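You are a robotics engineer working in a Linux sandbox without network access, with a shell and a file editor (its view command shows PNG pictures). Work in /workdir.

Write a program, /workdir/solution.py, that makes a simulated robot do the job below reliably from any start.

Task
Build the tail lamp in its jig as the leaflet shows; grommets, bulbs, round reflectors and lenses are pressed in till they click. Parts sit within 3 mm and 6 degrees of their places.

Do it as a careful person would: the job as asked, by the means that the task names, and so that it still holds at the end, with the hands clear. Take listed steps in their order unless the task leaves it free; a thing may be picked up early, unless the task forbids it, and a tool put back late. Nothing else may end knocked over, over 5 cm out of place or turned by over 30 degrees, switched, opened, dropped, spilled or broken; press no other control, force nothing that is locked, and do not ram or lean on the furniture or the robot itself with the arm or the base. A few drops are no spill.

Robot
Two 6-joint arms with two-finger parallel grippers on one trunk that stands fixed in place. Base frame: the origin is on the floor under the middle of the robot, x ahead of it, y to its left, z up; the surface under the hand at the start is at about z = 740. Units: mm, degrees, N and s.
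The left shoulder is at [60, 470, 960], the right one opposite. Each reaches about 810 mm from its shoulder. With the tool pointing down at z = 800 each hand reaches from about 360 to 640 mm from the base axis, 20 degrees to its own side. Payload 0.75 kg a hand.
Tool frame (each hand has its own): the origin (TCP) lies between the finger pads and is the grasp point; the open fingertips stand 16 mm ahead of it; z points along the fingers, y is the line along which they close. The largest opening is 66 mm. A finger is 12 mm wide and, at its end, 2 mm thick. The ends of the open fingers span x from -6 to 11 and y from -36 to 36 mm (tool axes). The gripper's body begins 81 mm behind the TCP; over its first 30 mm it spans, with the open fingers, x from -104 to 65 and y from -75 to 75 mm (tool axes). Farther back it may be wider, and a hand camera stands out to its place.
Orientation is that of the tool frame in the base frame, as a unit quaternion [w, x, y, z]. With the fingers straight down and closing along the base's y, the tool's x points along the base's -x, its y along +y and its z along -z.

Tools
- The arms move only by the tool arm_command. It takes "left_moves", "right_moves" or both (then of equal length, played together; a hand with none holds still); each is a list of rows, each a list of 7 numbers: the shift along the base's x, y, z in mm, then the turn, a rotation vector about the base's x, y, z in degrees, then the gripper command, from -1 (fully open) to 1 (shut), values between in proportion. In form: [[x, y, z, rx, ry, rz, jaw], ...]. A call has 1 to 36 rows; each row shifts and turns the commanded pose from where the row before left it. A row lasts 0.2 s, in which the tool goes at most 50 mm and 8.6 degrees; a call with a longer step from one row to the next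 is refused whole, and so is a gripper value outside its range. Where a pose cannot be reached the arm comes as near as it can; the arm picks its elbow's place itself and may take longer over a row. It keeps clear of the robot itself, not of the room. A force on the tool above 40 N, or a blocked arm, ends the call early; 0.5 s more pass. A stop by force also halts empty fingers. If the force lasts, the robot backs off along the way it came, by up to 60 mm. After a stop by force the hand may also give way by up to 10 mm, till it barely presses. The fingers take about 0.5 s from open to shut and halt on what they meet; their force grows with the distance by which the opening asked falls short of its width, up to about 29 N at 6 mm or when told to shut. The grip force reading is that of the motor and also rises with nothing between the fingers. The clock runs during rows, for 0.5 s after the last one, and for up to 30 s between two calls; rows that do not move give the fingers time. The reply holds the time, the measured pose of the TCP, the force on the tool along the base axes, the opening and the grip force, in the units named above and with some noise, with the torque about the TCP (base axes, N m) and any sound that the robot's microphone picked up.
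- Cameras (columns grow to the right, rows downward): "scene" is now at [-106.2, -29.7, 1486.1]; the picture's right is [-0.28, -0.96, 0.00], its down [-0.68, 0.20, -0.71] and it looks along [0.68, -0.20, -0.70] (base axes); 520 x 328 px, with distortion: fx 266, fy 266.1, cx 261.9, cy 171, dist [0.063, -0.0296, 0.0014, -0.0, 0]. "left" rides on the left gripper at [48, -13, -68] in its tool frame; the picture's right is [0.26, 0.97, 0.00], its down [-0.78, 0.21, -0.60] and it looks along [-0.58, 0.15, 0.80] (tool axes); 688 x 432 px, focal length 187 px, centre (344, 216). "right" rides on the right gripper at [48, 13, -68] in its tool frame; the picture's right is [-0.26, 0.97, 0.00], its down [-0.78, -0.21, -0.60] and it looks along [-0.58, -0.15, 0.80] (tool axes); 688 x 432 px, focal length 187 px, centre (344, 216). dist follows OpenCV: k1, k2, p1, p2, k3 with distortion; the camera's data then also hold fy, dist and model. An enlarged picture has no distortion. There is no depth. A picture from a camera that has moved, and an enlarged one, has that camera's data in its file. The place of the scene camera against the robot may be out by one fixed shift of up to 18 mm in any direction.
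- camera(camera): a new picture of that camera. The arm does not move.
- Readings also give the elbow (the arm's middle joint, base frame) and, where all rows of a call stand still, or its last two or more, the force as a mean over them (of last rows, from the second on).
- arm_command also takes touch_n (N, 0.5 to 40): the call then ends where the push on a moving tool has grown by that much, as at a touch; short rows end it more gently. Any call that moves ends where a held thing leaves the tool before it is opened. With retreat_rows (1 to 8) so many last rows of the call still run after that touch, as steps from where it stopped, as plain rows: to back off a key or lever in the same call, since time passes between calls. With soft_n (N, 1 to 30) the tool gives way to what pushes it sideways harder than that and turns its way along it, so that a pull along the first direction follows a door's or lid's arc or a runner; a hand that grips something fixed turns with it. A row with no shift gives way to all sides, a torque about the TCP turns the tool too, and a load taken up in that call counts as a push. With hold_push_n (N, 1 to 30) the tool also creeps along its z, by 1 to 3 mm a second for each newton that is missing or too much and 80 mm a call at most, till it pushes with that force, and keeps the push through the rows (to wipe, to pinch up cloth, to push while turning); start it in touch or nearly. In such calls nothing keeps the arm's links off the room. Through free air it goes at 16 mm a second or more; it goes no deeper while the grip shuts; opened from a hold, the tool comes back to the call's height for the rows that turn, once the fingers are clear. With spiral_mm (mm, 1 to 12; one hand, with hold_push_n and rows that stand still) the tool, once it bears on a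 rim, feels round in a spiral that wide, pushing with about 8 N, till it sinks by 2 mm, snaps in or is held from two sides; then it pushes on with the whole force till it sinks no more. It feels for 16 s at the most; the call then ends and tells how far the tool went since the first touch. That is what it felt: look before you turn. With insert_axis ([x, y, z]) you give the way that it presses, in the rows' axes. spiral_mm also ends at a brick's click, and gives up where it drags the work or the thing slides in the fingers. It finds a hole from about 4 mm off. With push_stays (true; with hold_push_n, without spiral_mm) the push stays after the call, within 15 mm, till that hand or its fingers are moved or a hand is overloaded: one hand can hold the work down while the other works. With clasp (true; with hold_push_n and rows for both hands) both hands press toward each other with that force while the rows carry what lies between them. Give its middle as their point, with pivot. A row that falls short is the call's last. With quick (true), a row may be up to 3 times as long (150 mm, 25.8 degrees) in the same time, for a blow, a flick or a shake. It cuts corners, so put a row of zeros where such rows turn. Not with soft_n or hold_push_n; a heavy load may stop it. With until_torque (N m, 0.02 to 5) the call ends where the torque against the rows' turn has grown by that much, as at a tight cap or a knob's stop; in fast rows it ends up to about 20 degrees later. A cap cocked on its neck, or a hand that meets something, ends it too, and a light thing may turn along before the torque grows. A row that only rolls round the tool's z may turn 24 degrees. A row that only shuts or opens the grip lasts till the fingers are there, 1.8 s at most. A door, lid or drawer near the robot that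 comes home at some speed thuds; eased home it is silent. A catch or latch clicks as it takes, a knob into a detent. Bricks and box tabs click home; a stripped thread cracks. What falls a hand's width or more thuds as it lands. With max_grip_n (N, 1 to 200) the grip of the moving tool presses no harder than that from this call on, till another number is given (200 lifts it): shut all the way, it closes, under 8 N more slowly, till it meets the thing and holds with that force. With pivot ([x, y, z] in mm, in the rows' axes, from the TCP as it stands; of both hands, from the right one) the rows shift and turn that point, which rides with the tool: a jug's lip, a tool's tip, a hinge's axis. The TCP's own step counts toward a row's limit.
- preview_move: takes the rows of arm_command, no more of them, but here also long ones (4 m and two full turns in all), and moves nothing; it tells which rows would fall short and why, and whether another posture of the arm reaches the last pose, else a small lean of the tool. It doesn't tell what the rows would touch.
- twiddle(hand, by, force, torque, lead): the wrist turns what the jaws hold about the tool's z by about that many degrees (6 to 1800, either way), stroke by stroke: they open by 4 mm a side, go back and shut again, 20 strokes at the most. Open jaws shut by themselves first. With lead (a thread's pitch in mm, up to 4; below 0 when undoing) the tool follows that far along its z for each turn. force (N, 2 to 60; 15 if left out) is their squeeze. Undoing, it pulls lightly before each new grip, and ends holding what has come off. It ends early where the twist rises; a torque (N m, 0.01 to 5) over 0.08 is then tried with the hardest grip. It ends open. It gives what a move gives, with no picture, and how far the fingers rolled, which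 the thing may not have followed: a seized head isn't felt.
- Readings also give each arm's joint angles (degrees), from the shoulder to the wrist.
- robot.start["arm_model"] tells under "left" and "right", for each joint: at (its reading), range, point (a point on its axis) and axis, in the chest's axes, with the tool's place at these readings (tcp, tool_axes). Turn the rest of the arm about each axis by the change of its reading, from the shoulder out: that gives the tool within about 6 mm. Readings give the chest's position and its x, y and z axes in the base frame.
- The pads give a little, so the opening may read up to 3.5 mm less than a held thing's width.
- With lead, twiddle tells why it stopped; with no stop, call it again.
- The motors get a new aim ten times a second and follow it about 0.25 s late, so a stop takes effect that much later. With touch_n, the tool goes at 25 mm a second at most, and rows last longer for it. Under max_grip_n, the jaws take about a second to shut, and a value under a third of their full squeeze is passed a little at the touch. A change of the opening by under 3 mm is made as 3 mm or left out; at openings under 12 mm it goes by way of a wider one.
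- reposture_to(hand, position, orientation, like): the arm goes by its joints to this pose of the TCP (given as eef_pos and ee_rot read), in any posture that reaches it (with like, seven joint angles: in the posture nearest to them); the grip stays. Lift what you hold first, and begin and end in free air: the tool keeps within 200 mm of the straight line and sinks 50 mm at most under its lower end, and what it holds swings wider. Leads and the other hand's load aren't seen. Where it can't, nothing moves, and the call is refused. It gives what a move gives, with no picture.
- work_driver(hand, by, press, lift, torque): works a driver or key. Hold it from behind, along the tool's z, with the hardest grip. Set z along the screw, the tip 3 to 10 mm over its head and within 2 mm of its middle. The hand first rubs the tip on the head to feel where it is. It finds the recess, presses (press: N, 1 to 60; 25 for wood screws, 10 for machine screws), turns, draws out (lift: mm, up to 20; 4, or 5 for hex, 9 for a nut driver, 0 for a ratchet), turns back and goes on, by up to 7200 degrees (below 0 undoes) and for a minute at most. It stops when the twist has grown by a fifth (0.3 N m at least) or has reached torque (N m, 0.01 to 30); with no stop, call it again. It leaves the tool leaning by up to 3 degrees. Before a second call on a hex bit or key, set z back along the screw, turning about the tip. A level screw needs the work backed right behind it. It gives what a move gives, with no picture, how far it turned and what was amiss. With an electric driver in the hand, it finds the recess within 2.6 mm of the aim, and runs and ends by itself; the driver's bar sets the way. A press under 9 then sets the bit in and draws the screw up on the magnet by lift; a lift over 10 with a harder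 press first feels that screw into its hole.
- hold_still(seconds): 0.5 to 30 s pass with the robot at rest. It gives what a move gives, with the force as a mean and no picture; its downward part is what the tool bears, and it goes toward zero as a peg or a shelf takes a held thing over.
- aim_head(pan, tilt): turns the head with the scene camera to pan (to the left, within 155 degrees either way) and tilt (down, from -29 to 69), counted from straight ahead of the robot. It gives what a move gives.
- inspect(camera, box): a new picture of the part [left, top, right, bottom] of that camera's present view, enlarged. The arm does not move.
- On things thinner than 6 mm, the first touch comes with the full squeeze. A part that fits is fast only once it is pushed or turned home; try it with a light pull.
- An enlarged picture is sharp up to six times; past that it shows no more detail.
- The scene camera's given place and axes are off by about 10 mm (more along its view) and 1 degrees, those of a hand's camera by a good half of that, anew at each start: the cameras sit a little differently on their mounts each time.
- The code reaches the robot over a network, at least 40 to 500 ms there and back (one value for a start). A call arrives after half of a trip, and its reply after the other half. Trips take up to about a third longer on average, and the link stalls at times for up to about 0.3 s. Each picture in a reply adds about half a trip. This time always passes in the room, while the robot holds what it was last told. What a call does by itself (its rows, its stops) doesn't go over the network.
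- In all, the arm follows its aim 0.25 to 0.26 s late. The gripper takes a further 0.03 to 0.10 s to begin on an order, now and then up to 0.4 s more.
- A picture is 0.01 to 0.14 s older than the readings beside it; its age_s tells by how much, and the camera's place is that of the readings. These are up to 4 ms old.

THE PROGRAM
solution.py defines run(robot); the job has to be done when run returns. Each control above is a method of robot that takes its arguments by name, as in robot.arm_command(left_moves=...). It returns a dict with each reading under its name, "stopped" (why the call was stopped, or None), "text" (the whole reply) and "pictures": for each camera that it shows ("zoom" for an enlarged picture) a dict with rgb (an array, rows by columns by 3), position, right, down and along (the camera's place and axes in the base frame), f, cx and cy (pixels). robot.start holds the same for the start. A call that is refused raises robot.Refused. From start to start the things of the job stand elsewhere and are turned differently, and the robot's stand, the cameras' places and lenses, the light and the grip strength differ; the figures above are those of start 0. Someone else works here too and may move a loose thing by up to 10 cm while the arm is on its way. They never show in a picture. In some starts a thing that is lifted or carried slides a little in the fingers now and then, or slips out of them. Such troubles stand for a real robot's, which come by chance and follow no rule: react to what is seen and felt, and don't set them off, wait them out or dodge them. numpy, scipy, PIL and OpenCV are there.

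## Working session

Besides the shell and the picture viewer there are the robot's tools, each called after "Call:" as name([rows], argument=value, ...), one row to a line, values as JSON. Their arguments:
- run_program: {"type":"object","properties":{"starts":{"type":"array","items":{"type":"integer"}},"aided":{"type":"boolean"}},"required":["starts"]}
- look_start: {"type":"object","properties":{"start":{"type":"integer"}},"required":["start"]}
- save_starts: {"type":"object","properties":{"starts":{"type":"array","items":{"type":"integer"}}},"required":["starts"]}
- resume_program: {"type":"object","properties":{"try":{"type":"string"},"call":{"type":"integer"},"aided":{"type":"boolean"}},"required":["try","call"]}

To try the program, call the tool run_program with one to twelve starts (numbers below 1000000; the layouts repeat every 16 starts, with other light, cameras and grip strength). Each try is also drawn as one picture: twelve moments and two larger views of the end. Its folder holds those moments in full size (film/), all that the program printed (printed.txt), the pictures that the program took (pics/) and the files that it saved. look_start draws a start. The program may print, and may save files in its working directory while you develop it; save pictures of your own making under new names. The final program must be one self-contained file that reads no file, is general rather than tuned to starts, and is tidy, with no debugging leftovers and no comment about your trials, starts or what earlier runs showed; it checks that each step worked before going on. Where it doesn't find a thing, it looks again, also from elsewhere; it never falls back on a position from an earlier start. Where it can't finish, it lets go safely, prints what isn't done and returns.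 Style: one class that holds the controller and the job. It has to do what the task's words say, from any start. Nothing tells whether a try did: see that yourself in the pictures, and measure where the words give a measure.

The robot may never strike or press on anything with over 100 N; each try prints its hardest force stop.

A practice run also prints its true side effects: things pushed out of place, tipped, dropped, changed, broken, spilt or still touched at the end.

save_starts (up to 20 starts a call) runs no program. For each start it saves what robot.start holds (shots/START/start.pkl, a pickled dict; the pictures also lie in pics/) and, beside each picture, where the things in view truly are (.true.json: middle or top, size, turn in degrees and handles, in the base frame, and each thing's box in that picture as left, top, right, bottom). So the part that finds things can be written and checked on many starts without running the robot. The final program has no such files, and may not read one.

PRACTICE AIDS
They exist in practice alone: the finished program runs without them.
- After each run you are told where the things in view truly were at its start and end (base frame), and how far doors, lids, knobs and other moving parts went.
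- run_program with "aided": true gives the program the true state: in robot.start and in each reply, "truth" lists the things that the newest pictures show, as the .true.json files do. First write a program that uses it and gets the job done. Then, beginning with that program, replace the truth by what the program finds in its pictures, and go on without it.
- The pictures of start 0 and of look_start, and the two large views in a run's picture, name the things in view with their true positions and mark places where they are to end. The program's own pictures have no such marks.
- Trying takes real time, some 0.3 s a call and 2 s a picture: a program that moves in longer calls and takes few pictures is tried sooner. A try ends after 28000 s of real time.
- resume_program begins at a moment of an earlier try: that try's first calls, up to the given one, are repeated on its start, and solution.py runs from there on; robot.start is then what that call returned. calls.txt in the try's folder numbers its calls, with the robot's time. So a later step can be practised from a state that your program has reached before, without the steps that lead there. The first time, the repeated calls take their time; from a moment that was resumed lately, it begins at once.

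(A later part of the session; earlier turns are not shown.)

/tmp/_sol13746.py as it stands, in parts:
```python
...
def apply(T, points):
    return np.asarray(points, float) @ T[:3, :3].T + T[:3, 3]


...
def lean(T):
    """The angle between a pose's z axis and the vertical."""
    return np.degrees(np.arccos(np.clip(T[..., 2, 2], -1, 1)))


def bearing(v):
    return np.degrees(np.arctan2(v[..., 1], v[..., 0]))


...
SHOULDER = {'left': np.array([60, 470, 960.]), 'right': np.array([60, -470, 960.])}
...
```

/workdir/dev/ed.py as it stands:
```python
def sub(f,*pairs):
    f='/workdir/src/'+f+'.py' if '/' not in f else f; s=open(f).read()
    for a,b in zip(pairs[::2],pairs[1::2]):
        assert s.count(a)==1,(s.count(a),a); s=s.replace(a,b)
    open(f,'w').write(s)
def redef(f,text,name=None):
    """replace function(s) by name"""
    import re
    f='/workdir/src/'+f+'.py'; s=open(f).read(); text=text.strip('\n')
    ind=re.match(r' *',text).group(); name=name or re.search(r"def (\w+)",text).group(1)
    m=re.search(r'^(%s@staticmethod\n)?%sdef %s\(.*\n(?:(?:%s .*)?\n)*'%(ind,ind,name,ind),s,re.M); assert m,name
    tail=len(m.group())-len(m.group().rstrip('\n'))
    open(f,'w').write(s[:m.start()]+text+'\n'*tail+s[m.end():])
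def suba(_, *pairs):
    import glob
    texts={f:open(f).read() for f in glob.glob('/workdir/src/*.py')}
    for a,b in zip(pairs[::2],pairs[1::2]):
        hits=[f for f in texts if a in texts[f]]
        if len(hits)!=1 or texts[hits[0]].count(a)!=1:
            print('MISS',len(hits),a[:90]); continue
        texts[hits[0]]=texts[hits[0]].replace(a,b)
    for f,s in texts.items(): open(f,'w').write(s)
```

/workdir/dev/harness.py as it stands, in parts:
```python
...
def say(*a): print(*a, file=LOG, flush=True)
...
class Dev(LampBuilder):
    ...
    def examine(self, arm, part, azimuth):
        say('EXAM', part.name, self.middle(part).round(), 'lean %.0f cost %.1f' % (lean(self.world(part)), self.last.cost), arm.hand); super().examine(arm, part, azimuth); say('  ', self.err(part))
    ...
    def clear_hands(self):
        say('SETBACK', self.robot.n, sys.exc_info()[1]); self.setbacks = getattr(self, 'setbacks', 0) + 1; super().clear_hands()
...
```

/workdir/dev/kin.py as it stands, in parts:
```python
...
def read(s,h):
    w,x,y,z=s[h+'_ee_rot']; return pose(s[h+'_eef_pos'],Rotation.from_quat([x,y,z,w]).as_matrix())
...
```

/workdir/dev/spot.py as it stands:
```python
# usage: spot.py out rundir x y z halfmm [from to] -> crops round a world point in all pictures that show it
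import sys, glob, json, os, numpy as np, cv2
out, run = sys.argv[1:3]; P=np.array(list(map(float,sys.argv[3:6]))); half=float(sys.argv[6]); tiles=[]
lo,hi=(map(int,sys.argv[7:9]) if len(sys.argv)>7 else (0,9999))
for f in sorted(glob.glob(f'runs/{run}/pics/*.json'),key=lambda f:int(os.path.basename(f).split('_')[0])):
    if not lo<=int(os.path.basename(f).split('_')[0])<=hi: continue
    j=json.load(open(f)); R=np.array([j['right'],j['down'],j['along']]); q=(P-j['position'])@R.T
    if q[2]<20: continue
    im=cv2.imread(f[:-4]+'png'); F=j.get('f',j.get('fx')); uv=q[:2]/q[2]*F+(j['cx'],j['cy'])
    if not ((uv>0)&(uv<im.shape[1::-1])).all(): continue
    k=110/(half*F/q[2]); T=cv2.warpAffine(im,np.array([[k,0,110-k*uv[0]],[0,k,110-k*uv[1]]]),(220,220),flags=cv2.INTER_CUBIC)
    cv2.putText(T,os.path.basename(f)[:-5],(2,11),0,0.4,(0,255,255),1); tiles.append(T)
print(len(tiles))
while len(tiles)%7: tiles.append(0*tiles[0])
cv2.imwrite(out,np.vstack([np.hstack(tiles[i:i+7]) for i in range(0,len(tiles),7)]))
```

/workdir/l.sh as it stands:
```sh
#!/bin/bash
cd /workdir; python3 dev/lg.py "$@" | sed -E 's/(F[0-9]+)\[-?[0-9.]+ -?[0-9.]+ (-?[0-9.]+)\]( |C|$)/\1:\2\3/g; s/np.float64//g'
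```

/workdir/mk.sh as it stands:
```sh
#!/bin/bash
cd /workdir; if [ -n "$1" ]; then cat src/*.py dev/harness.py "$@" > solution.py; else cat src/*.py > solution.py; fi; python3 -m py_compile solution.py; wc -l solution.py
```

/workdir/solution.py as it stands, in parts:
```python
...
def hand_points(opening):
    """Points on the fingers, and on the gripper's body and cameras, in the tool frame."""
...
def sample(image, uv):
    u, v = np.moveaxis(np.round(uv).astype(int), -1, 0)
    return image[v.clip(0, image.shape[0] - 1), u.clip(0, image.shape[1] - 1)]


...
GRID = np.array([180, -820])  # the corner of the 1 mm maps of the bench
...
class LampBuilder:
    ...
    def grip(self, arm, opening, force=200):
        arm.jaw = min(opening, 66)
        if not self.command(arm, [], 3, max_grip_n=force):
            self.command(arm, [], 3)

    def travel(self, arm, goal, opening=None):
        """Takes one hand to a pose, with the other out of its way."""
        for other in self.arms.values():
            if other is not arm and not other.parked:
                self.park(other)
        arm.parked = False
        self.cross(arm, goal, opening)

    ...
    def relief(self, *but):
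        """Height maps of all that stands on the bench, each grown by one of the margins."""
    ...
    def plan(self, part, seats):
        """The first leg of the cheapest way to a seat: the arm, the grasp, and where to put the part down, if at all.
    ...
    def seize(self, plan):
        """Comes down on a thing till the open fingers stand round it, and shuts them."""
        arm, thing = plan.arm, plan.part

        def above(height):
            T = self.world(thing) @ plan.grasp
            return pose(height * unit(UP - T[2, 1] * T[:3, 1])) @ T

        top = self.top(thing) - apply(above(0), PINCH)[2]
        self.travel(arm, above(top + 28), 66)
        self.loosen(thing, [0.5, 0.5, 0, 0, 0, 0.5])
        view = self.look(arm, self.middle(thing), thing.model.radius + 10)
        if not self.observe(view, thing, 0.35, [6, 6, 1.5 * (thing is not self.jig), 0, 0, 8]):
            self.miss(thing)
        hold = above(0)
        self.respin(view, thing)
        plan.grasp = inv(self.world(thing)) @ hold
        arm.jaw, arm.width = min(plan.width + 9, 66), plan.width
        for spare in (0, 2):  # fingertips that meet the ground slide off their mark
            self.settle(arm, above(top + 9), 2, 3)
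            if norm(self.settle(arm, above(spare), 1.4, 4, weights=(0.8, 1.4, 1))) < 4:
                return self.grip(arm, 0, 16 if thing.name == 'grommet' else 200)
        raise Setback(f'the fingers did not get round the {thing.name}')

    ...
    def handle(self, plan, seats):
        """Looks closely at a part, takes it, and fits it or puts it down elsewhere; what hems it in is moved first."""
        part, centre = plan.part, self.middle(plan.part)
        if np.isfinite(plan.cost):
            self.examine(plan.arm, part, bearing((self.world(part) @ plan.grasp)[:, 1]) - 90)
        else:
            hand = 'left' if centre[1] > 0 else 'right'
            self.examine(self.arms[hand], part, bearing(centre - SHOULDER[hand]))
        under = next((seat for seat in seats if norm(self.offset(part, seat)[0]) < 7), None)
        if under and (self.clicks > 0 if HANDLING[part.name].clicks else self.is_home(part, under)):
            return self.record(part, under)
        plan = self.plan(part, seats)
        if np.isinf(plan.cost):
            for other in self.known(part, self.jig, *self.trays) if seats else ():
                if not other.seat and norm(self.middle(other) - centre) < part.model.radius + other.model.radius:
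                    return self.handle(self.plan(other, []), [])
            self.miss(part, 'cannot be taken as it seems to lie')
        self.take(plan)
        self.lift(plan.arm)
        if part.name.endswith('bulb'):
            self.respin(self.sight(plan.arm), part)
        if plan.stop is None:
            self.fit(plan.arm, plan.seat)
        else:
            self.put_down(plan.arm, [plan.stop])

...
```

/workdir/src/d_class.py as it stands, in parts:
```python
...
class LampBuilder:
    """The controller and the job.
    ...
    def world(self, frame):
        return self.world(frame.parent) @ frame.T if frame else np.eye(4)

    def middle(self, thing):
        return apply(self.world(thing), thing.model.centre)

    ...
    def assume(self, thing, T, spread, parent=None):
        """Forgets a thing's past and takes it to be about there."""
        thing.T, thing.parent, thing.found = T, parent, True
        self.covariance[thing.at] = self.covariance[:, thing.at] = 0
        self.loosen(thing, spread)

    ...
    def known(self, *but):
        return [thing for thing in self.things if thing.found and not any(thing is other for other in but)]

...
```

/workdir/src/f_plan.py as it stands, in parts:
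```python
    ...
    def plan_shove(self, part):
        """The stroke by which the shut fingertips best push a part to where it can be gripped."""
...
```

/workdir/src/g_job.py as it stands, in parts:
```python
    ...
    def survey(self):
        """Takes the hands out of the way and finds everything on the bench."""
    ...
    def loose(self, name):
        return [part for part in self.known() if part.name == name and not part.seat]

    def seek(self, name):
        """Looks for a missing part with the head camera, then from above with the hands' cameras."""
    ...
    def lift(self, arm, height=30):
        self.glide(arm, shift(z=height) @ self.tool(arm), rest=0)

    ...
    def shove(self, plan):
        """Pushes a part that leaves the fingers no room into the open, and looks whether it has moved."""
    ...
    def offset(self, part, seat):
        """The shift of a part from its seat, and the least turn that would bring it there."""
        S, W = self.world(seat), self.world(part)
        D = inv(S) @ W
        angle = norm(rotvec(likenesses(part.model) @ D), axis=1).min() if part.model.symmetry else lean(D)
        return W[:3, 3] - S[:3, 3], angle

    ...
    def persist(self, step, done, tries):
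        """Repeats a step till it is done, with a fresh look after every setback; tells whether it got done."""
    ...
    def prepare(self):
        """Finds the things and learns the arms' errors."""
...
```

```bash
cd /workdir; cut -c1-220 dev/harness.py; cat s.sh t.sh
```

```text
# ======================= dev harness
import pickle, time, sys, traceback, os, glob
np.set_printoptions(precision=1, suppress=True, linewidth=200)
NAMES = {'lamp jig': 'jig', 'lamp housing': 'housing', 'reflector bowl': 'bowl', 'steel collar': 'collar', 'round reflector': 'reflector', 'rubber grommet': 'grommet'}
LOG = open('dbg.txt', 'w')
def say(*a): print(*a, file=LOG, flush=True)
TMAX, SMAX = 2600, 7
class Quit(Exception): pass
class Recorder:
    def __init__(s, robot): s.r = robot; s.start = robot.start; s.Refused = robot.Refused; s.n = 0; s.truth = robot.start.get('truth'); s.f = open('log.pkl', 'wb'); s.put('start', {}, robot.start); s.clock = robot.start.
    def put(s, name, k, a):
        a = dict(a); a['pictures'] = {k: dict(p, rgb=None) for k, p in (a.get('pictures') or {}).items()}; pickle.dump((name, k, a), s.f); s.f.flush()
    def __getattr__(s, name):
        def call(**k):
            a = getattr(s.r, name)(**k); s.n += 1; s.put(name, k, a); s.truth = a.get('truth') or s.truth; s.clock = a.get('clock', s.clock)
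            if a.get('stopped') or a.get('heard') not in (None, 'snap'): say('!!', s.n, a.get('stopped'), a.get('heard'))
            return a
        return call
def overlay(view, items, name, crop=True):
    img = (255 * (view.rgb / 255) ** .75).astype('u1')
    for (shape, T, blk), col in zip(items, [(255, 0, 0), (0, 255, 0), (0, 255, 255)]):
        P, _, _ = outline(view, shape, T, blk, step=4); uv = (project(view, apply(T, P)) + .5).astype(int); img[uv[:, 1], uv[:, 0]] = col
    os.makedirs('o', exist_ok=True); cv2.putText(img, name, (4, 14), 0, .5, (255, 255, 0), 1); cv2.imwrite('o/' + name.split()[0] + '.jpg', img[:, :, ::-1], [1, 93])
class Dev(LampBuilder):
    clicked = property(lambda s: s.clicks > 0)
    def sighting(self, view, frame, model=None):
        T, H = self.relative(view.camera, frame); fit = super().sighting(view, frame, model); n = getattr(frame, 'name', 'fingers')
        around = (lambda _: []) if model else self.surroundings(view, frame, T); model = model or self.assembly(frame)
        if view.size[0] < 1000:
            say('  see', self.robot.n, n, 'sc %.2f' % fit.score, 'innov', gap(T, fit.T), 'sd', np.sqrt(np.diag(H @ self.covariance @ H.T)))
            overlay(view, [(model.shape, T, around(T)), (model.shape, fit.T, around(fit.T))], '%04d_%s%s %.2f' % (self.robot.n, n.replace(' ', ''), 'W' * os.path.exists('o/%04d_%s.jpg' % (self.robot.n, n.replace(' ', '')
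        return fit
    def surprise(self, r, H):
        s = super().surprise(r, H)
        if s > 15: say('  NIS%.0f' % s)
        return s
    def recognise(self, view, thing, pixel):
        fit = super().recognise(view, thing, pixel)
        if view.camera is not self.head:
            T = self.relative(view.camera, thing)[0]; say('  rec', self.robot.n, thing.name, 'sc %.2f m %.2f' % (fit.score, fit.merit), 'lean %.0f' % lean(fit.world), 'moved', apply(fit.world, thing.model.centre) - self.
            overlay(view, [(thing.model.shape, T, []), (thing.model.shape, fit.T, [])], '%04d_R%s %.2f' % (self.robot.n, thing.name.replace(' ', ''), fit.score))
        return fit
    def take_stock(self, view):
        super().take_stock(view); eye = inv(self.world(self.head)); img = view.rgb.copy()
        B = [(x.model.shape, eye @ self.world(x)) for x in self.known()]
        for k, (m, T) in enumerate(B):
            P, _, _ = outline(view, m, T, B[:k] + B[k + 1:], step=1.5); uv = (project(view, apply(T, P)) + .5).astype(int); img[uv[:, 1], uv[:, 0]] = [(0, 255, 0), (0, 255, 255), (255, 0, 255), (255, 255, 0)][k % 4]
        os.makedirs('o', exist_ok=True); cv2.imwrite('o/%04d_survey.jpg' % self.robot.n, img[:, :, ::-1], [1, 93]); say('survey', self.robot.n, 'missing', [x.name for x in self.things if not x.found])
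    def advance(self):
        self.save()
        if self.robot.clock > TMAX or getattr(self, 'setbacks', 0) > SMAX: raise Quit()
        super().advance()
    def place_jig(self):
        self.save(); super().place_jig()
    def slide_jig(self, p):
        say('SLIDE', p.arm.hand, self.world(self.jig)[:2, 3], round(bearing(self.world(self.jig)[:, 0])), '->', p.goal[:2, 3], round(bearing(p.goal[:, 0]))); super().slide_jig(p); say('SLID', self.world(self.jig)[:2, 3],
    def respin(self, view, part):
        T = part.T; super().respin(view, part)
        if part.name.endswith('bulb') and view.camera is not self.head: say('  spin', self.robot.n, '%.0f' % ((gap(T, part.T)[5] + 90) % 180 - 90), 'margin %.1f' % (part.votes[0] - part.votes[5:56].max()), self.err(part)
    def plan(self, part, seats):
        p = self.last = super().plan(part, seats); return p
    def examine(self, arm, part, azimuth):
        say('EXAM', part.name, self.middle(part).round(), 'lean %.0f cost %.1f' % (lean(self.world(part)), self.last.cost), arm.hand); super().examine(arm, part, azimuth); say('  ', self.err(part))
    def take(self, p):
        arm, part, grasp = p.arm, p.part, p.grasp; T = self.world(part) @ grasp
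        say('TAKE', part.name, arm.hand, 'w%.0f cost %.1f gtilt %.0f slant %.0f' % (p.width, p.cost, np.degrees(np.arctan2(-grasp[2, 0], -grasp[2, 2])), 180 - lean(T)), 'seat', p.seat and p.seat.T[:2, 3], 'stop', None if
        super().take(p)
    def grip(self, arm, opening, force=200):
        super().grip(arm, opening, force)
        if opening == 0: say('  grip', self.robot.n, self.opening(arm), self.reply[arm.hand + '_gripper_force'])
    def fit(self, arm, seat):
        self.cur = arm.held, seat; self.curseat = seat; t = self.robot.clock; self.tries = 0
        try: super().fit(arm, seat); say('DONE', seat.name, 'tries', self.tries, 'C' * self.clicked, 't=%.0f' % self.robot.clock, self.offset(seat.part, seat)[0], self.err(seat.part))
        finally: self.cur = None
    def press(self, part):
        d, a = self.offset(part, self.curseat); say('PRESS', self.robot.n, d, '%.1f' % a); self.cur = None; arm = super().press(part); say('  slant %.0f' % (180 - lean(self.tool(arm))), arm.hand); return arm
    def push(self, arm, T, force, rows=3):
        cur = getattr(self, 'cur', None)
        r = super().push(arm, T, force, rows); d, a = self.offset(*cur) if cur else (self.pinch(arm), 0)
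        say('  F%.0f' % norm(force), self.robot.n, d, '%.1f' % a, np.round(self.reply[arm.hand + '_ft_force']), self.opening(arm), 'C' * self.clicked); return r
    def glide(self, arm, T, speed=10, rest=1):
        cur = getattr(self, 'cur', None) if speed == 2.5 else None
        if cur: self.tries += 1; say('  hover', self.robot.n, self.offset(*cur)[0])
        r = super().glide(arm, T, speed, rest)
        if cur: d, a = self.offset(*cur); say('  F0', self.robot.n, d, '%.1f' % a, np.round(self.reply[arm.hand + '_ft_force']), self.opening(arm), 'C' * self.clicked)
        return r
    def settle(self, arm, T, *a, **k):
        n = self.robot.n; m = super().settle(arm, T, *a, **k); say('  set', self.robot.n, self.robot.n - n, m); return m
    def sight(self, arm, seat=None):
        T = arm.held.T; v = super().sight(arm, seat); say('  inhand', self.robot.n, gap(T @ shift(z=HANDLING[arm.held.name].low), arm.held.T @ shift(z=HANDLING[arm.held.name].low))); return v
    def clear_hands(self):
        say('SETBACK', self.robot.n, sys.exc_info()[1]); self.setbacks = getattr(self, 'setbacks', 0) + 1; super().clear_hands()
    def err(self, thing):
        c = [t for t in self.robot.truth or [] if NAMES.get(t['name'], t['name']) == thing.name]
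        if not c: return '?'
        t = min(c, key=lambda t: norm(self.middle(thing) - t['centre'])); W = self.world(thing)
        return 'e%s %stilt %.0f/%s' % (self.middle(thing) - t['centre'], 'yaw %.0f/%.0f ' % (bearing(W[:, 0]) % 180, t.get('yaw') % 180) if thing.model.symmetry else '', lean(W), t.get('tilt'))
    def save(self):
        d = dict(self.__dict__); d.pop('robot'); d.pop('grasps'); d.pop('last', 0); d['reply'] = {k: x for k, x in self.reply.items() if k != 'pictures'}
        os.makedirs('st', exist_ok=True); pickle.dump(d, open('st/%d.pkl' % self.robot.n, 'wb')); say('STATE', self.robot.n, 't=%.0f' % self.robot.clock)
    @classmethod
    def load(cls, r, name, n):
        b = cls.__new__(cls); b.__dict__.update(pickle.load(open(f'/workdir/runs/{name}/st/{n}.pkl', 'rb'))); b.robot = r; r.n = n
        b.grasps = {name: grasps(name) for name in HANDLING}
        for t in b.things: t.model = KINDS[t.name]
        for f in b.frames:
            if not hasattr(f,'free'): f.free=(1,1,0,0,0,1) if getattr(f,'name',0) in FIXTURES else 1; f.spotted=0
            f.likely=getattr(f,'likely',None)
        return b
    def state(self, arm, tag=''):
        h = arm.hand; say(' ', tag, self.robot.n, 'pinch', self.pinch(arm), 'F', self.reply[h + '_ft_force'], 'open', self.opening(arm), self.reply[h + '_gripper_force'])
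    def snap(self, arm, point, radius=45):
        self.glance(point)
def run(robot):
    r = Recorder(robot)
    try: main(r)
    except Quit: say('END quit')
    except Exception: traceback.print_exc(file=sys.stdout); traceback.print_exc(file=LOG)
#!/bin/bash
# s.sh RUN START [from to]: short log
cd /workdir; ./l.sh "$@" | sed -E 's/rec [0-9]+ [a-z ]+ sc ([0-9.]+) m ([0-9.-]+) /r\1\/\2 /g; s/the force on the tool passed its limit//; s/\(the readings are.*//; s/ F1[5-9]:7[0-9.]+//g; s/; the commanded pose.*one//; s/ stop None//; s/ survey [0-9]+ missing \[\]//' | grep -v '^@[0-9]*$'
#!/bin/bash
# t.sh RUN: tries per part
cd /workdir; for d in runs/$1_*; do echo -n "${d#runs/}: "; awk '/^TAKE/{t++} /^PRESS/{p++} /^SETBACK/{printf "!%s ",$2} /^DONE/{for(i=2;$i!="tries";i++); n=substr($2,1,1) (i>3?substr($3,1,1):""); printf "%s%s%s%s ", n,($(i+1)>1?$(i+1):""),(t>1?"/t" t:""),(p?"/p" p:""); t=p=0} /^END/{printf "%s",$0}' $d/dbg.txt; echo; done
```

```bash
cd /workdir; cat >> dev/harness.py <<'E'
def _shove(self, p):
    T = self.world(p.part) @ p.grasp; c = self.middle(p.part)
    say('SHOVE', p.part.name, p.arm.hand, 'cost %.1f' % p.cost, 'ahead', p.ahead[:2], 'tip', apply(T, [4, 0, 16]), 'slant %.0f' % (180 - lean(T)), 'lean %.0f' % lean(self.world(p.part)), self.robot.n)
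    LampBuilder.shove(self, p); say('SHOVED', self.middle(p.part) - c, 'lean %.0f' % lean(self.world(p.part)), self.robot.n)
Dev.shove = _shove
E
cat > dev/x10.py <<'E'
def main(r):
    global SMAX
    SMAX=40; b=Dev(r); b.prepare(); b.last=Record(cost=0)
    if r.start['clock']>10:
        b.jig_placed=True
        def mark(part,seat):
            b.assume(part,seat.T,np.full(6,.4),seat.parent); part.seat,seat.part=seat,part
        mark(b.housing,b.seats[0])
        for t,s in zip(b.things[4:7],b.seats[1:4]): mark(t,s)
        for t in b.things[7:10]: t.found=False
        b.survey()
        for t in b.loose('collar'):
            for s in b.seats[4:7]:
                if norm(b.offset(t,s)[0])<12: mark(t,s); say('MARK',s.T[0,3])
        b.persist(b.advance,lambda:all(s.part for s in b.seats[:7]),12); say('END')
        b.things[-1].found=False; b.loose=lambda name:[]
        b.seats[6].part=None; b.things[7].found=False
        try: b.seek('collar')
        except Setback as e: say('END seek',e)
        return
    for part in [p for p in b.known() if p.model.radius<40 and 40<lean(p.T)<140][:3]+b.loose('collar')[:1]+b.loose('grommet')[:1]:
        for k in range(2):
            try:
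                c=b.middle(part); hand='left' if c[1]>0 else 'right'
                if not k: b.examine(b.arms[hand],part,bearing(c-SHOULDER[hand]))
                b.shove(b.plan_shove(part))
            except Setback as e:
                b.clear_hands(); b.survey(); break
    say('END')
E
./mk.sh dev/x10.py
```

```text
2252 solution.py
```

Call:
resume_program(try="032_start114", call=384, aided=true)

```text
start 114: the program ran to its end; ended at 599 s after 0 calls; force stops 0; side effects: none; picture: runs/033_start114/film.png
truly, at the start (base frame, mm): lamp jig middle [420.0, -86.0, 756.0], turned -4.0 degrees; lamp housing middle [585.0, 200.0, 764.0], turned -86.0 degrees; reflector bowl middle [330.0, -282.0, 762.0], turned -92.0 degrees; reflector bowl middle [526.0, -407.0, 762.0], turned -163.0 degrees; reflector bowl middle [628.0, -510.0, 753.0], turned 80.0 degrees; reflector bowl middle [512.0, -535.0, 762.0], turned -15.0 degrees; steel collar middle [380.0, -448.0, 761.0], turned -180.0 degrees; steel collar middle [423.0, -434.0, 761.0], turned -112.0 degrees; steel collar middle [384.0, -557.0, 761.0], turned 24.0 degrees; amber bulb middle [360.0, -517.0, 770.0], turned 135.0 degrees; white bulb middle [451.0, -356.0, 770.0], turned -90.0 degrees; white bulb middle [512.0, -473.0, 770.0], turned 50.0 degrees; amber bulb middle [504.0, -606.0, 761.0], turned 105.0 degrees; amber lens middle [418.0, 90.0, 767.0], turned -90.0 degrees; red lens middle [442.0, 222.0, 767.0], turned -90.0 degrees; amber lens middle [333.0, 90.0, 767.0], turned -90.0 degrees
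truly, at the end (base frame, mm): lamp jig middle [375.0, -73.0, 756.0], turned -4.0 degrees; lamp housing middle [374.0, -73.0, 777.0], turned -4.0 degrees; reflector bowl middle [329.0, -283.0, 762.0], turned -92.0 degrees; reflector bowl middle [512.0, -535.0, 762.0], turned -15.0 degrees; steel collar middle [470.0, -23.0, 775.0], turned -23.0 degrees; steel collar middle [413.0, -506.0, 759.0], turned 117.0 degrees; steel collar middle [379.0, -15.0, 775.0], turned -79.0 degrees; amber bulb middle [359.0, -517.0, 770.0], turned 136.0 degrees; white bulb middle [450.0, -356.0, 770.0], turned -90.0 degrees; amber lens middle [418.0, 90.0, 767.0], turned -90.0 degrees; red lens middle [442.0, 222.0, 767.0], turned -90.0 degrees; amber lens middle [333.0, 90.0, 767.0], turned -90.0 degrees; round reflector middle [324.0, 331.0, 749.0], turned -6.0 degrees; round reflector middle [322.0, 206.0, 758.0], turned -59.0 degrees; rubber grommet middle [379.0, -15.0, 769.0], turned 142.0 degrees; rubber grommet middle [287.0, -8.0, 769.0], turned -54.0 degrees
Traceback (most recent call last):
  File "solution.py", line 2216, in run
    try: main(r)
         ~~~~^^^
  File "solution.py", line 2226, in main
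    SMAX=40; b=Dev(r); b.prepare(); b.last=Record(cost=0)
               ~~~^^^
  File "solution.py", line 754, in __init__
    scene = self.reply['pictures']['scene']
            ~~~~~~~~~~~~~~~~~~~~~~^^^^^^^^^
KeyError: 'scene'
```

```bash
cd /workdir; python3 - <<'E'
exec(open('dev/ed.py').read())
sub('dev/x10.py','''    SMAX=40; b=Dev(r); b.prepare();''','''    if r.start['clock']>10:
        pics={c:r.camera(camera=c)['pictures'][c] for c in ('scene','left','right')}
        r.start=dict(r.hold_still(seconds=.5),pictures=pics); b=Dev(r); b.lift(b.arms['right'],70)
    else: b=Dev(r)
    SMAX=40; b.prepare();''')
E
./mk.sh dev/x10.py
```

```text
2256 solution.py
```

Call:
resume_program(try="032_start114", call=384, aided=true)

```text
start 114: the program ran to its end; ended at 1057 s after 237 calls; force stops 0; side effects: none; picture: runs/034_start114/film.png
truly, at the start (base frame, mm): lamp jig middle [420.0, -86.0, 756.0], turned -4.0 degrees; lamp housing middle [585.0, 200.0, 764.0], turned -86.0 degrees; reflector bowl middle [330.0, -282.0, 762.0], turned -92.0 degrees; reflector bowl middle [526.0, -407.0, 762.0], turned -163.0 degrees; reflector bowl middle [628.0, -510.0, 753.0], turned 80.0 degrees; reflector bowl middle [512.0, -535.0, 762.0], turned -15.0 degrees; steel collar middle [380.0, -448.0, 761.0], turned -180.0 degrees; steel collar middle [423.0, -434.0, 761.0], turned -112.0 degrees; steel collar middle [384.0, -557.0, 761.0], turned 24.0 degrees; amber bulb middle [360.0, -517.0, 770.0], turned 135.0 degrees; white bulb middle [451.0, -356.0, 770.0], turned -90.0 degrees; white bulb middle [512.0, -473.0, 770.0], turned 50.0 degrees; amber bulb middle [504.0, -606.0, 761.0], turned 105.0 degrees; amber lens middle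 [418.0, 90.0, 767.0], turned -90.0 degrees; red lens middle [442.0, 222.0, 767.0], turned -90.0 degrees; amber lens middle [333.0, 90.0, 767.0], turned -90.0 degrees
truly, at the end (base frame, mm): lamp jig middle [375.0, -73.0, 756.0], turned -4.0 degrees; lamp housing middle [374.0, -73.0, 777.0], turned -4.0 degrees; reflector bowl middle [329.0, -283.0, 762.0], turned -92.0 degrees; reflector bowl middle [525.0, -407.0, 762.0], turned -162.0 degrees; reflector bowl middle [628.0, -510.0, 753.0], turned 80.0 degrees; reflector bowl middle [512.0, -535.0, 762.0], turned -15.0 degrees; steel collar middle [287.0, -8.0, 775.0], turned -149.0 degrees; steel collar middle [379.0, -15.0, 775.0], turned -79.0 degrees; amber bulb middle [359.0, -517.0, 770.0], turned 136.0 degrees; white bulb middle [450.0, -356.0, 770.0], turned -90.0 degrees; white bulb middle [511.0, -473.0, 770.0], turned 50.0 degrees; amber bulb middle [504.0, -606.0, 761.0], turned 105.0 degrees; amber lens middle [418.0, 90.0, 767.0], turned -90.0 degrees; red lens middle [442.0, 222.0, 767.0], turned -90.0 degrees; amber lens middle [333.0, 90.0, 767.0], turned -90.0 degrees; round reflector middle [324.0, 331.0, 749.0], turned -6.0 degrees
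Trying again: the right arm was stopped: stopped in row 1 (right hand): the held thing left the tool; the commanded pose is now the measured one.
```

```bash
cd /workdir; grep -v -E "^  (see|NIS|F[0-9]|hover)" runs/034_start114/dbg.txt | cut -c1-170 | head -70
```

```text
survey 16 missing ['grommet', 'grommet', 'grommet']
survey 51 missing []
MARK 0.0
MARK 92.0
STATE 51 t=698
EXAM collar [ 412. -500.  759.] lean 109 cost inf right
  rec 53 collar sc 0.67 m 0.79 lean 108 moved [ 0.5 -1.3  0. ]
  rec 55 collar sc 0.71 m 0.84 lean 106 moved [-0.1 -0.3  0.4]
   e[ 1.2  4.5 -0.6] tilt 107/107
SHOVE collar right cost 3.1 ahead [0.3 0.9] tip [ 405.1 -526.3  752. ] slant 0 lean 107 55
  set 60 3 [0.8 1.3 4.4]
  set 64 4 [0.  0.2 1.1]
  grip 65 0.0 26.1
EXAM collar [ 420. -486.  758.] lean 107 cost inf right
  rec 70 collar sc 0.69 m 0.85 lean 106 moved [-0.1 -0.4  0.3]
  rec 72 collar sc 0.73 m 0.49 lean 105 moved [ 0.6 -1.   1.1]
  rec 72 collar sc 0.72 m 0.48 lean 105 moved [ 0.6 -1.   1.1]
  rec 72 collar sc 0.72 m 0.49 lean 105 moved [ 0.6 -1.   1.1]
   e[ 1.5  4.9 -0.4] tilt 105/107
SHOVED [ 6.3 16.4 -0.8] lean 105 72
STATE 72 t=760
EXAM collar [ 421. -485.  758.] lean 105 cost 10.5 right
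  rec 74 collar sc 0.64 m 0.73 lean 108 moved [0.6 0.7 1.2]
  rec 76 collar sc 0.62 m 0.82 lean 109 moved [-0.7  0.5  0.8]
   e[ 2.5  4.2 -0. ] tilt 108/107
TAKE collar right w13 cost 10.3 gtilt 98 slant 11 seat [-92.  48.] stop (array([ 393., -628.,  744.]), 71)
  set 79 1 [-0.5  0.7  1.2]
  set 82 3 [0.5 0.2 0.9]
  grip 83 11.6 33.2
  inhand 86 [-0.5  0.6 -0.8 -2.2  3.6 -0. ]
  set 87 1 [-0.7 -0.6  0.5]
STATE 91 t=806
EXAM collar [ 403. -628.  747.] lean 71 cost 2.1 right
  rec 93 collar sc 0.68 m 0.78 lean 70 moved [-4.2  7.6  0.4]
  rec 95 collar sc 0.74 m 0.79 lean 71 moved [-0.1  0.   0.1]
   e[ 2.9  4.5 -0.2] tilt 70/70
TAKE collar right w13 cost 4.6 gtilt 38 slant 33 seat [-92.  48.] stop None
  set 98 1 [-0.6  0.4  1.5]
  set 100 2 [0.6 0.3 0.4]
  grip 101 11.6 32.7
!! 103 stopped in row 1 (right hand): the held thing left the tool; the commanded pose is now the measured one None
SETBACK 103 the right arm was stopped: stopped in row 1 (right hand): the held thing left the tool; the commanded pose is now the measured one
survey 115 missing []
STATE 115 t=837
EXAM collar [ 420. -605.  750.] lean 106 cost 10.0 right
  rec 117 collar sc 0.70 m 0.87 lean 107 moved [-0.5  0.5  0. ]
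  rec 119 collar sc 0.73 m 0.82 lean 106 moved [-0.  -0.1  0.3]
   e[ 2.6  6.8 -0.5] tilt 107/107
TAKE collar right w13 cost 12.1 gtilt 98 slant 10 seat [-92.  48.] stop (array([ 393., -628.,  744.]), 71)
  set 124 3 [ 0.6  0.5 -1.2]
  set 128 4 [-0.4  0.5  1. ]
  grip 129 11.5 32.9
  inhand 132 [-0.1 -0.  -0.9 -1.3 -0.7 -0. ]
  set 134 2 [-1.1 -0.1 -2.6]
STATE 138 t=902
EXAM collar [ 406. -629.  748.] lean 70 cost 3.5 right
  rec 140 collar sc 0.69 m 0.85 lean 70 moved [-2.3 -0.  -0.1]
  rec 142 collar sc 0.76 m 0.80 lean 71 moved [-0.1  0.1  0.1]
   e[2.1 5.8 0.7] tilt 70/71
TAKE collar right w13 cost 3.7 gtilt 30 slant 41 seat [-92.  48.] stop None
  set 145 1 [-0.8  1.1 -0.6]
  set 146 1 [ 0.4 -0.1 -1.2]
  grip 147 11.6 32.5
  inhand 151 [-0.   1.2 -1.1  1.1 -0.6  0.1]
  set 152 1 [-0.3  1.5  0.2]
  inhand 153 [ 0.   0.  -0.   0.3 -0.  -0. ]
  set 157 4 [-0.6  0.2 -1.9]
  inhand 163 [-0.1 -0.9 -0.4 -6.2  0.2  0.1]
DONE collar tries 1  t=948 [-0.4  1.4  0.3] e[ 1.2 -0.4 -8. ] tilt 5/0
STATE 167 t=948
```

Call:
run_program(starts=[100,111,115], aided=true)

```text
start 100: the program ran to its end; ended at 253 s after 116 calls; force stops 0; side effects: none; picture: runs/035_start100/film.png
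truly, at the start (base frame, mm): lamp jig middle [571.0, -12.0, 756.0], turned -14.0 degrees; lamp housing middle [633.0, 269.0, 764.0], turned -89.0 degrees; reflector bowl middle [706.0, -182.0, 757.0], turned -164.0 degrees; reflector bowl middle [720.0, -313.0, 757.0], turned 124.0 degrees; reflector bowl middle [655.0, -366.0, 762.0], turned -90.0 degrees; reflector bowl middle [654.0, -530.0, 753.0], turned -148.0 degrees; steel collar middle [401.0, -296.0, 761.0], turned 10.0 degrees; steel collar middle [438.0, -304.0, 761.0], turned -64.0 degrees; steel collar middle [400.0, -488.0, 749.0], turned -176.0 degrees; amber bulb middle [494.0, -203.0, 770.0], turned -56.0 degrees; white bulb middle [522.0, -300.0, 770.0], turned 3.0 degrees; white bulb middle [407.0, -379.0, 770.0], turned 103.0 degrees; amber bulb middle [550.0, -446.0, 770.0], turned -104.0 degrees; amber lens middle [524.0, 187.0, 767.0], turned -89.0 degrees; red lens middle [522.0, 317.0, 767.0], turned -89.0 degrees; amber lens middle [439.0, 186.0, 767.0], turned -89.0 degrees
truly, at the end (base frame, mm): lamp jig middle [571.0, -12.0, 756.0], turned -14.0 degrees; lamp housing middle [633.0, 269.0, 764.0], turned -89.0 degrees; reflector bowl middle [707.0, -182.0, 757.0], turned -164.0 degrees; reflector bowl middle [720.0, -313.0, 757.0], turned 124.0 degrees; reflector bowl middle [655.0, -366.0, 762.0], turned -90.0 degrees; reflector bowl middle [654.0, -530.0, 753.0], turned -148.0 degrees; steel collar middle [418.0, -240.0, 757.0], turned 117.0 degrees; steel collar middle [474.0, -292.0, 761.0], turned -44.0 degrees; steel collar middle [427.0, -485.0, 747.0], turned 137.0 degrees; amber bulb middle [494.0, -203.0, 770.0], turned -56.0 degrees; white bulb middle [522.0,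 -300.0, 770.0], turned 3.0 degrees; white bulb middle [407.0, -379.0, 770.0], turned 103.0 degrees; amber bulb middle [550.0, -446.0, 770.0], turned -104.0 degrees; amber lens middle [524.0, 187.0, 767.0], turned -89.0 degrees; red lens middle [522.0, 317.0, 767.0], turned -89.0 degrees; amber lens middle [439.0, 186.0, 767.0], turned -89.0 degrees

start 111: the program ran to its end; ended at 416 s after 169 calls; force stops 0; side effects: none; picture: runs/035_start111/film.png
truly, at the start (base frame, mm): lamp jig middle [507.0, -111.0, 756.0], turned 8.0 degrees; lamp housing middle [548.0, 227.0, 764.0], turned -87.0 degrees; reflector bowl middle [319.0, -443.0, 762.0], turned -104.0 degrees; reflector bowl middle [532.0, -360.0, 762.0], turned -177.0 degrees; reflector bowl middle [622.0, -426.0, 753.0], turned 112.0 degrees; reflector bowl middle [458.0, -557.0, 753.0], turned 153.0 degrees; steel collar middle [471.0, -391.0, 761.0], turned -119.0 degrees; steel collar middle [387.0, -328.0, 761.0], turned 15.0 degrees; steel collar middle [617.0, -483.0, 747.0], turned -108.0 degrees; amber bulb middle [333.0, -283.0, 770.0], turned -172.0 degrees; white bulb middle [583.0, -343.0, 770.0], turned 56.0 degrees; white bulb middle [547.0, -450.0, 759.0], turned -12.0 degrees; amber bulb middle [509.0, -470.0, 759.0], turned 101.0 degrees; amber lens middle [430.0, 137.0, 767.0], turned -86.0 degrees; red lens middle [435.0, 270.0, 767.0], turned -87.0 degrees; amber lens middle [358.0, 136.0, 767.0], turned -87.0 degrees
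truly, at the end (base frame, mm): lamp jig middle [507.0, -111.0, 756.0], turned 8.0 degrees; lamp housing middle [548.0, 227.0, 764.0], turned -87.0 degrees; reflector bowl middle [319.0, -443.0, 762.0], turned -103.0 degrees; reflector bowl middle [532.0, -360.0, 762.0], turned -177.0 degrees; reflector bowl middle [622.0, -426.0, 753.0], turned 112.0 degrees; reflector bowl middle [458.0, -557.0, 753.0], turned 153.0 degrees; steel collar middle [476.0, -376.0, 761.0], turned -113.0 degrees; steel collar middle [387.0, -328.0, 761.0], turned 15.0 degrees; steel collar middle [619.0, -454.0, 747.0], turned -83.0 degrees; amber bulb middle [333.0, -283.0, 770.0], turned -172.0 degrees; white bulb middle [583.0, -343.0, 770.0], turned 56.0 degrees; white bulb middle [549.0, -444.0, 759.0], turned -47.0 degrees; amber bulb middle [526.0, -481.0, 759.0], turned 104.0 degrees; amber lens middle [430.0, 137.0, 767.0], turned -86.0 degrees; red lens middle [435.0, 270.0, 767.0], turned -87.0 degrees; amber lens middle [358.0, 136.0, 767.0], turned -87.0 degrees

start 115: the program ran to its end; ended at 357 s after 131 calls; force stops 0; side effects: none; picture: runs/035_start115/film.png
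truly, at the start (base frame, mm): lamp jig middle [480.0, -30.0, 756.0], turned -90.0 degrees; lamp housing middle [581.0, 319.0, 764.0], turned 91.0 degrees; reflector bowl middle [592.0, -224.0, 762.0], turned 7.0 degrees; reflector bowl middle [418.0, -278.0, 762.0], turned 74.0 degrees; reflector bowl middle [597.0, -363.0, 762.0], turned 129.0 degrees; reflector bowl middle [555.0, -438.0, 762.0], turned -90.0 degrees; steel collar middle [342.0, -250.0, 762.0], turned -90.0 degrees; steel collar middle [367.0, -370.0, 761.0], turned -22.0 degrees; steel collar middle [340.0, -479.0, 752.0], turned 58.0 degrees; amber bulb middle [354.0, -161.0, 750.0], turned -46.0 degrees; white bulb middle [515.0, -392.0, 759.0], turned -100.0 degrees; white bulb middle [452.0, -335.0, 770.0], turned 58.0 degrees; amber bulb middle [527.0, -505.0, 761.0], turned 144.0 degrees; amber lens middle [418.0, 190.0, 767.0], turned -90.0 degrees; red lens middle [430.0, 374.0, 767.0], turned 88.0 degrees; amber lens middle [331.0, 227.0, 767.0], turned -180.0 degrees
truly, at the end (base frame, mm): lamp jig middle [480.0, -30.0, 756.0], turned -90.0 degrees; lamp housing middle [581.0, 319.0, 764.0], turned 91.0 degrees; reflector bowl middle [592.0, -223.0, 762.0], turned 7.0 degrees; reflector bowl middle [418.0, -278.0, 762.0], turned 74.0 degrees; reflector bowl middle [597.0, -362.0, 762.0], turned 129.0 degrees; reflector bowl middle [555.0, -437.0, 762.0], turned -90.0 degrees; steel collar middle [342.0, -250.0, 762.0], turned -90.0 degrees; steel collar middle [367.0, -370.0, 761.0], turned -22.0 degrees; steel collar middle [340.0, -479.0, 752.0], turned 58.0 degrees; amber bulb middle [357.0, -146.0, 750.0], turned -38.0 degrees; white bulb middle [527.0, -346.0, 759.0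], turned -104.0 degrees; white bulb middle [452.0, -335.0, 770.0], turned 58.0 degrees; amber bulb middle [527.0, -505.0, 761.0], turned 144.0 degrees; amber lens middle [418.0, 190.0, 767.0], turned -90.0 degrees; red lens middle [430.0, 374.0, 767.0], turned 88.0 degrees; amber lens middle [331.0, 227.0, 767.0], turned -180.0 degrees
```

```bash
cd /workdir; tail -2 runs/034_start114/dbg.txt; for d in runs/035_*; do echo $d; grep -E "^(SHOVE|SETBACK|!!|END|Trace)" $d/dbg.txt | cut -c1-130; done
```

```text
  see 223 lens tray sc 0.55 innov [ 0.6  1.2 -0.4 -0.2  0.   0.5] sd [1.6 1.5 1.3 0.3 0.3 0.3]
END seek no collar is to be seen
runs/035_start100
SHOVE collar right cost 3.1 ahead [ 0.8 -0.6] tip [ 384.7 -473.1  743.4] slant 0 lean 106 40
SHOVED [ 9.4 -4.2 -2.4] lean 71 53
SHOVE collar right cost 2.2 ahead [0.9 0.5] tip [ 388.8 -506.4  743. ] slant 0 lean 71 53
SHOVED [18.1  7.8  0.8] lean 71 66
SHOVE collar right cost 2.2 ahead [0.9 0.5] tip [ 422.1 -316.1  752.5] slant 0 lean 0 69
SHOVED [16.6  9.4 -0. ] lean 0 81
SHOVE collar right cost 2.2 ahead [1. 0.] tip [ 435.6 -295.2  752.5] slant 0 lean 0 81
SHOVED [19.1  2.5  0. ] lean 1 91
SHOVE grommet right cost 2.2 ahead [0.8 0.6] tip [ 457.9 -275.7  752.5] slant 0 lean 0 93
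SHOVED [15.2 14.7  0. ] lean 0 104
SHOVE grommet right cost 2.2 ahead [0.6 0.8] tip [ 476.2 -264.1  752.5] slant 0 lean 0 104
SHOVED [ 6.9 17.1  0. ] lean 0 116
END
runs/035_start111
SHOVE collar right cost 4.0 ahead [0.2 1. ] tip [ 612.6 -500.9  743.5] slant 0 lean 70 43
SHOVED [ 1.5 12.6 -0.1] lean 70 57
SHOVE collar right cost 16.6 ahead [0. 1.] tip [ 618.1 -489.   743.4] slant 0 lean 70 57
SHOVED [-1.  15.6  0.5] lean 70 68
SHOVE white bulb right cost 2.6 ahead [ 0.5 -0.9] tip [ 528.4 -414.8  752.1] slant 0 lean 89 72
SHOVED [ 0.  -7.9  0.5] lean 91 83
SHOVE white bulb right cost 3.4 ahead [0.3 0.9] tip [ 534.  -486.2  754.9] slant 15 lean 91 83
SHOVED [ 1.8 13.3 -0.5] lean 90 98
SHOVE amber bulb right cost 3.5 ahead [ 0.8 -0.6] tip [ 484.5 -447.4  752.3] slant 0 lean 90 102
SHOVED [ 7.3 -5.6  0.3] lean 90 113
SHOVE amber bulb right cost 2.8 ahead [ 0.8 -0.6] tip [ 492.5 -453.5  752.6] slant 0 lean 90 113
SHOVED [ 9.6 -5.7 -0. ] lean 90 126
SHOVE collar right cost 2.2 ahead [1. 0.] tip [ 446.8 -388.2  752.4] slant 0 lean 0 128
SHOVED [19.4  1.9  0. ] lean 0 138
SHOVE collar right cost 2.2 ahead [-0.6  0.8] tip [ 504.1 -404.   752.5] slant 0 lean 0 138
SHOVED [-14.5  13.1   0.1] lean 1 148
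SHOVE grommet right cost 2.2 ahead [0.6 0.8] tip [ 491.9 -453.   752.5] slant 0 lean 0 150
SHOVED [14.1 13.1 -0.1] lean 0 159
SHOVE grommet right cost 2.2 ahead [0.5 0.9] tip [ 509.6 -442.4  752.5] slant 0 lean 0 159
SHOVED [ 9.4 17.1  0. ] lean 0 169
END
runs/035_start115
SHOVE white bulb right cost 2.2 ahead [0.3 0.9] tip [ 502.  -419.3  752.5] slant 0 lean 90 42
SHOVED [ 6.5 23.6  0.1] lean 89 55
SHOVE white bulb right cost 2.2 ahead [0.5 0.9] tip [ 503.5 -395.9  752.6] slant 0 lean 89 55
SHOVED [ 5.5 21.4  0. ] lean 91 67
SHOVE amber bulb right cost 2.2 ahead [1.  0.2] tip [ 314.6 -170.9  744.1] slant 0 lean 90 71
SHOVED [11.6  5.7 -0.2] lean 88 83
SHOVE amber bulb right cost 2.2 ahead [-0.6  0.8] tip [ 380.5 -181.3  743.8] slant 0 lean 88 83
SHOVED [-7.5  9.1 -0.2] lean 90 94
SHOVE collar left cost inf ahead [1. 0.] tip [ 317.1 -252.6  752.3] slant 0 lean 1 96
SETBACK 96 the collar cannot be taken as it seems to lie
SHOVE grommet right cost 2.2 ahead [0.6 0.8] tip [ 550.4 -332.2  752.3] slant 0 lean 0 108
SHOVED [ 7.5 13.6  0.1] lean 0 118
SHOVE grommet right cost 2.2 ahead [0.5 0.9] tip [ 561.4 -321.1  752.3] slant 0 lean 0 118
SHOVED [10.2 17.6  0. ] lean 1 131
END
```

```bash
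cd /workdir; ./mk.sh; cat runs/035_*/dbg.txt | grep -c ^SHOVED; python3 dev/spot.py /tmp/m.png 035_start100 415 -285 758 60 30 130
```

```text
2098 solution.py
22
4
```

View /tmp/m.png

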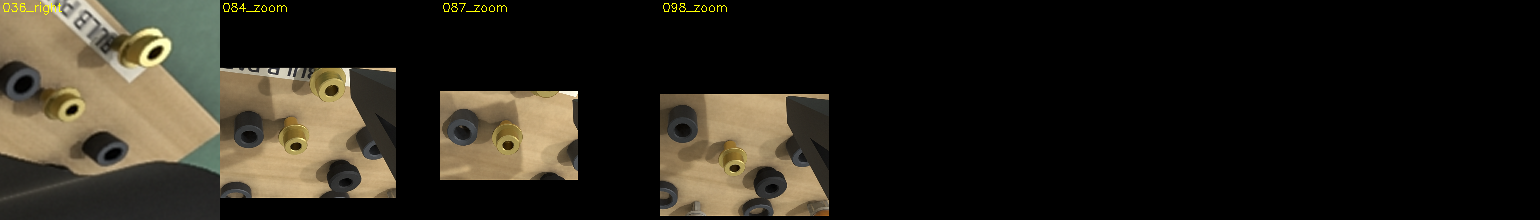

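```bash
cd /workdir; cat > /tmp/e10.py <<'E'
exec(open('dev/ed.py').read())
sub('g_job','''        self.travel(arm, above(top + 28), 66)
''','''        swept = apply(above(0), np.vstack([hand_points(opening)[0] for opening in range(6, 67, 12)]))
        clear = (sample(self.relief()[-1].T, swept[:, :2] - GRID) - swept[:, 2]).max()
        self.travel(arm, above(np.clip(clear + 10, top + 28, top + 55)), 66)
''','''        plan.grasp = inv(self.world(thing)) @ hold
        arm.jaw, arm.width = min(plan.width + 9, 66), plan.width
''','''        plan.grasp, arm.width = inv(self.world(thing)) @ hold, plan.width
        self.grip(arm, plan.width + 9)
''','''        """Looks closely at a part, takes it, and fits it or puts it down elsewhere; what hems it in is moved first."""''',
'''        """Looks closely at a part, takes it, and fits it or puts it down elsewhere; if hemmed in, it is freed first."""''')
E
python3 /tmp/e10.py; ./mk.sh; awk 'length>120{print FILENAME": "FNR": "length}' src/*.py; grep -n "def seize" -A28 solution.py; grep -n "open(\|truth\|import os\|pickle" solution.py; cp solution.py /tmp/solution_036.py; rm -rf /tmp/src_036; cp -r src /tmp/src_036
```

```text
2100 solution.py
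1721:    def seize(self, plan):
1722-        """Comes down on a thing till the open fingers stand round it, and shuts them."""
1723-        arm, thing = plan.arm, plan.part
1724-
1725-        def above(height):
1726-            T = self.world(thing) @ plan.grasp
1727-            return pose(height * unit(UP - T[2, 1] * T[:3, 1])) @ T
1728-
1729-        top = self.top(thing) - apply(above(0), PINCH)[2]
1730-        swept = apply(above(0), np.vstack([hand_points(opening)[0] for opening in range(6, 67, 12)]))
1731-        clear = (sample(self.relief()[-1].T, swept[:, :2] - GRID) - swept[:, 2]).max()
1732-        self.travel(arm, above(np.clip(clear + 10, top + 28, top + 55)), 66)
1733-        self.loosen(thing, [0.5, 0.5, 0, 0, 0, 0.5])
1734-        view = self.look(arm, self.middle(thing), thing.model.radius + 10)
1735-        if not self.observe(view, thing, 0.35, [6, 6, 1.5 * (thing is not self.jig), 0, 0, 8]):
1736-            self.miss(thing)
1737-        hold = above(0)
1738-        self.respin(view, thing)
1739-        plan.grasp, arm.width = inv(self.world(thing)) @ hold, plan.width
1740-        self.grip(arm, plan.width + 9)
1741-        for spare in (0, 2):  # fingertips that meet the ground slide off their mark
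1742-            self.settle(arm, above(top + 9), 2, 3)
1743-            if norm(self.settle(arm, above(spare), 1.4, 4, weights=(0.8, 1.4, 1))) < 4:
1744-                return self.grip(arm, 0, 16 if thing.name == 'grommet' else 200)
1745-        raise Setback(f'the fingers did not get round the {thing.name}')
1746-
1747-    def take(self, plan):
1748-        """Grips a part and checks by their opening that the fingers have it; they centre it between them."""
1749-        arm, part, hold = plan.arm, plan.part, apply(plan.grasp, PINCH)
```

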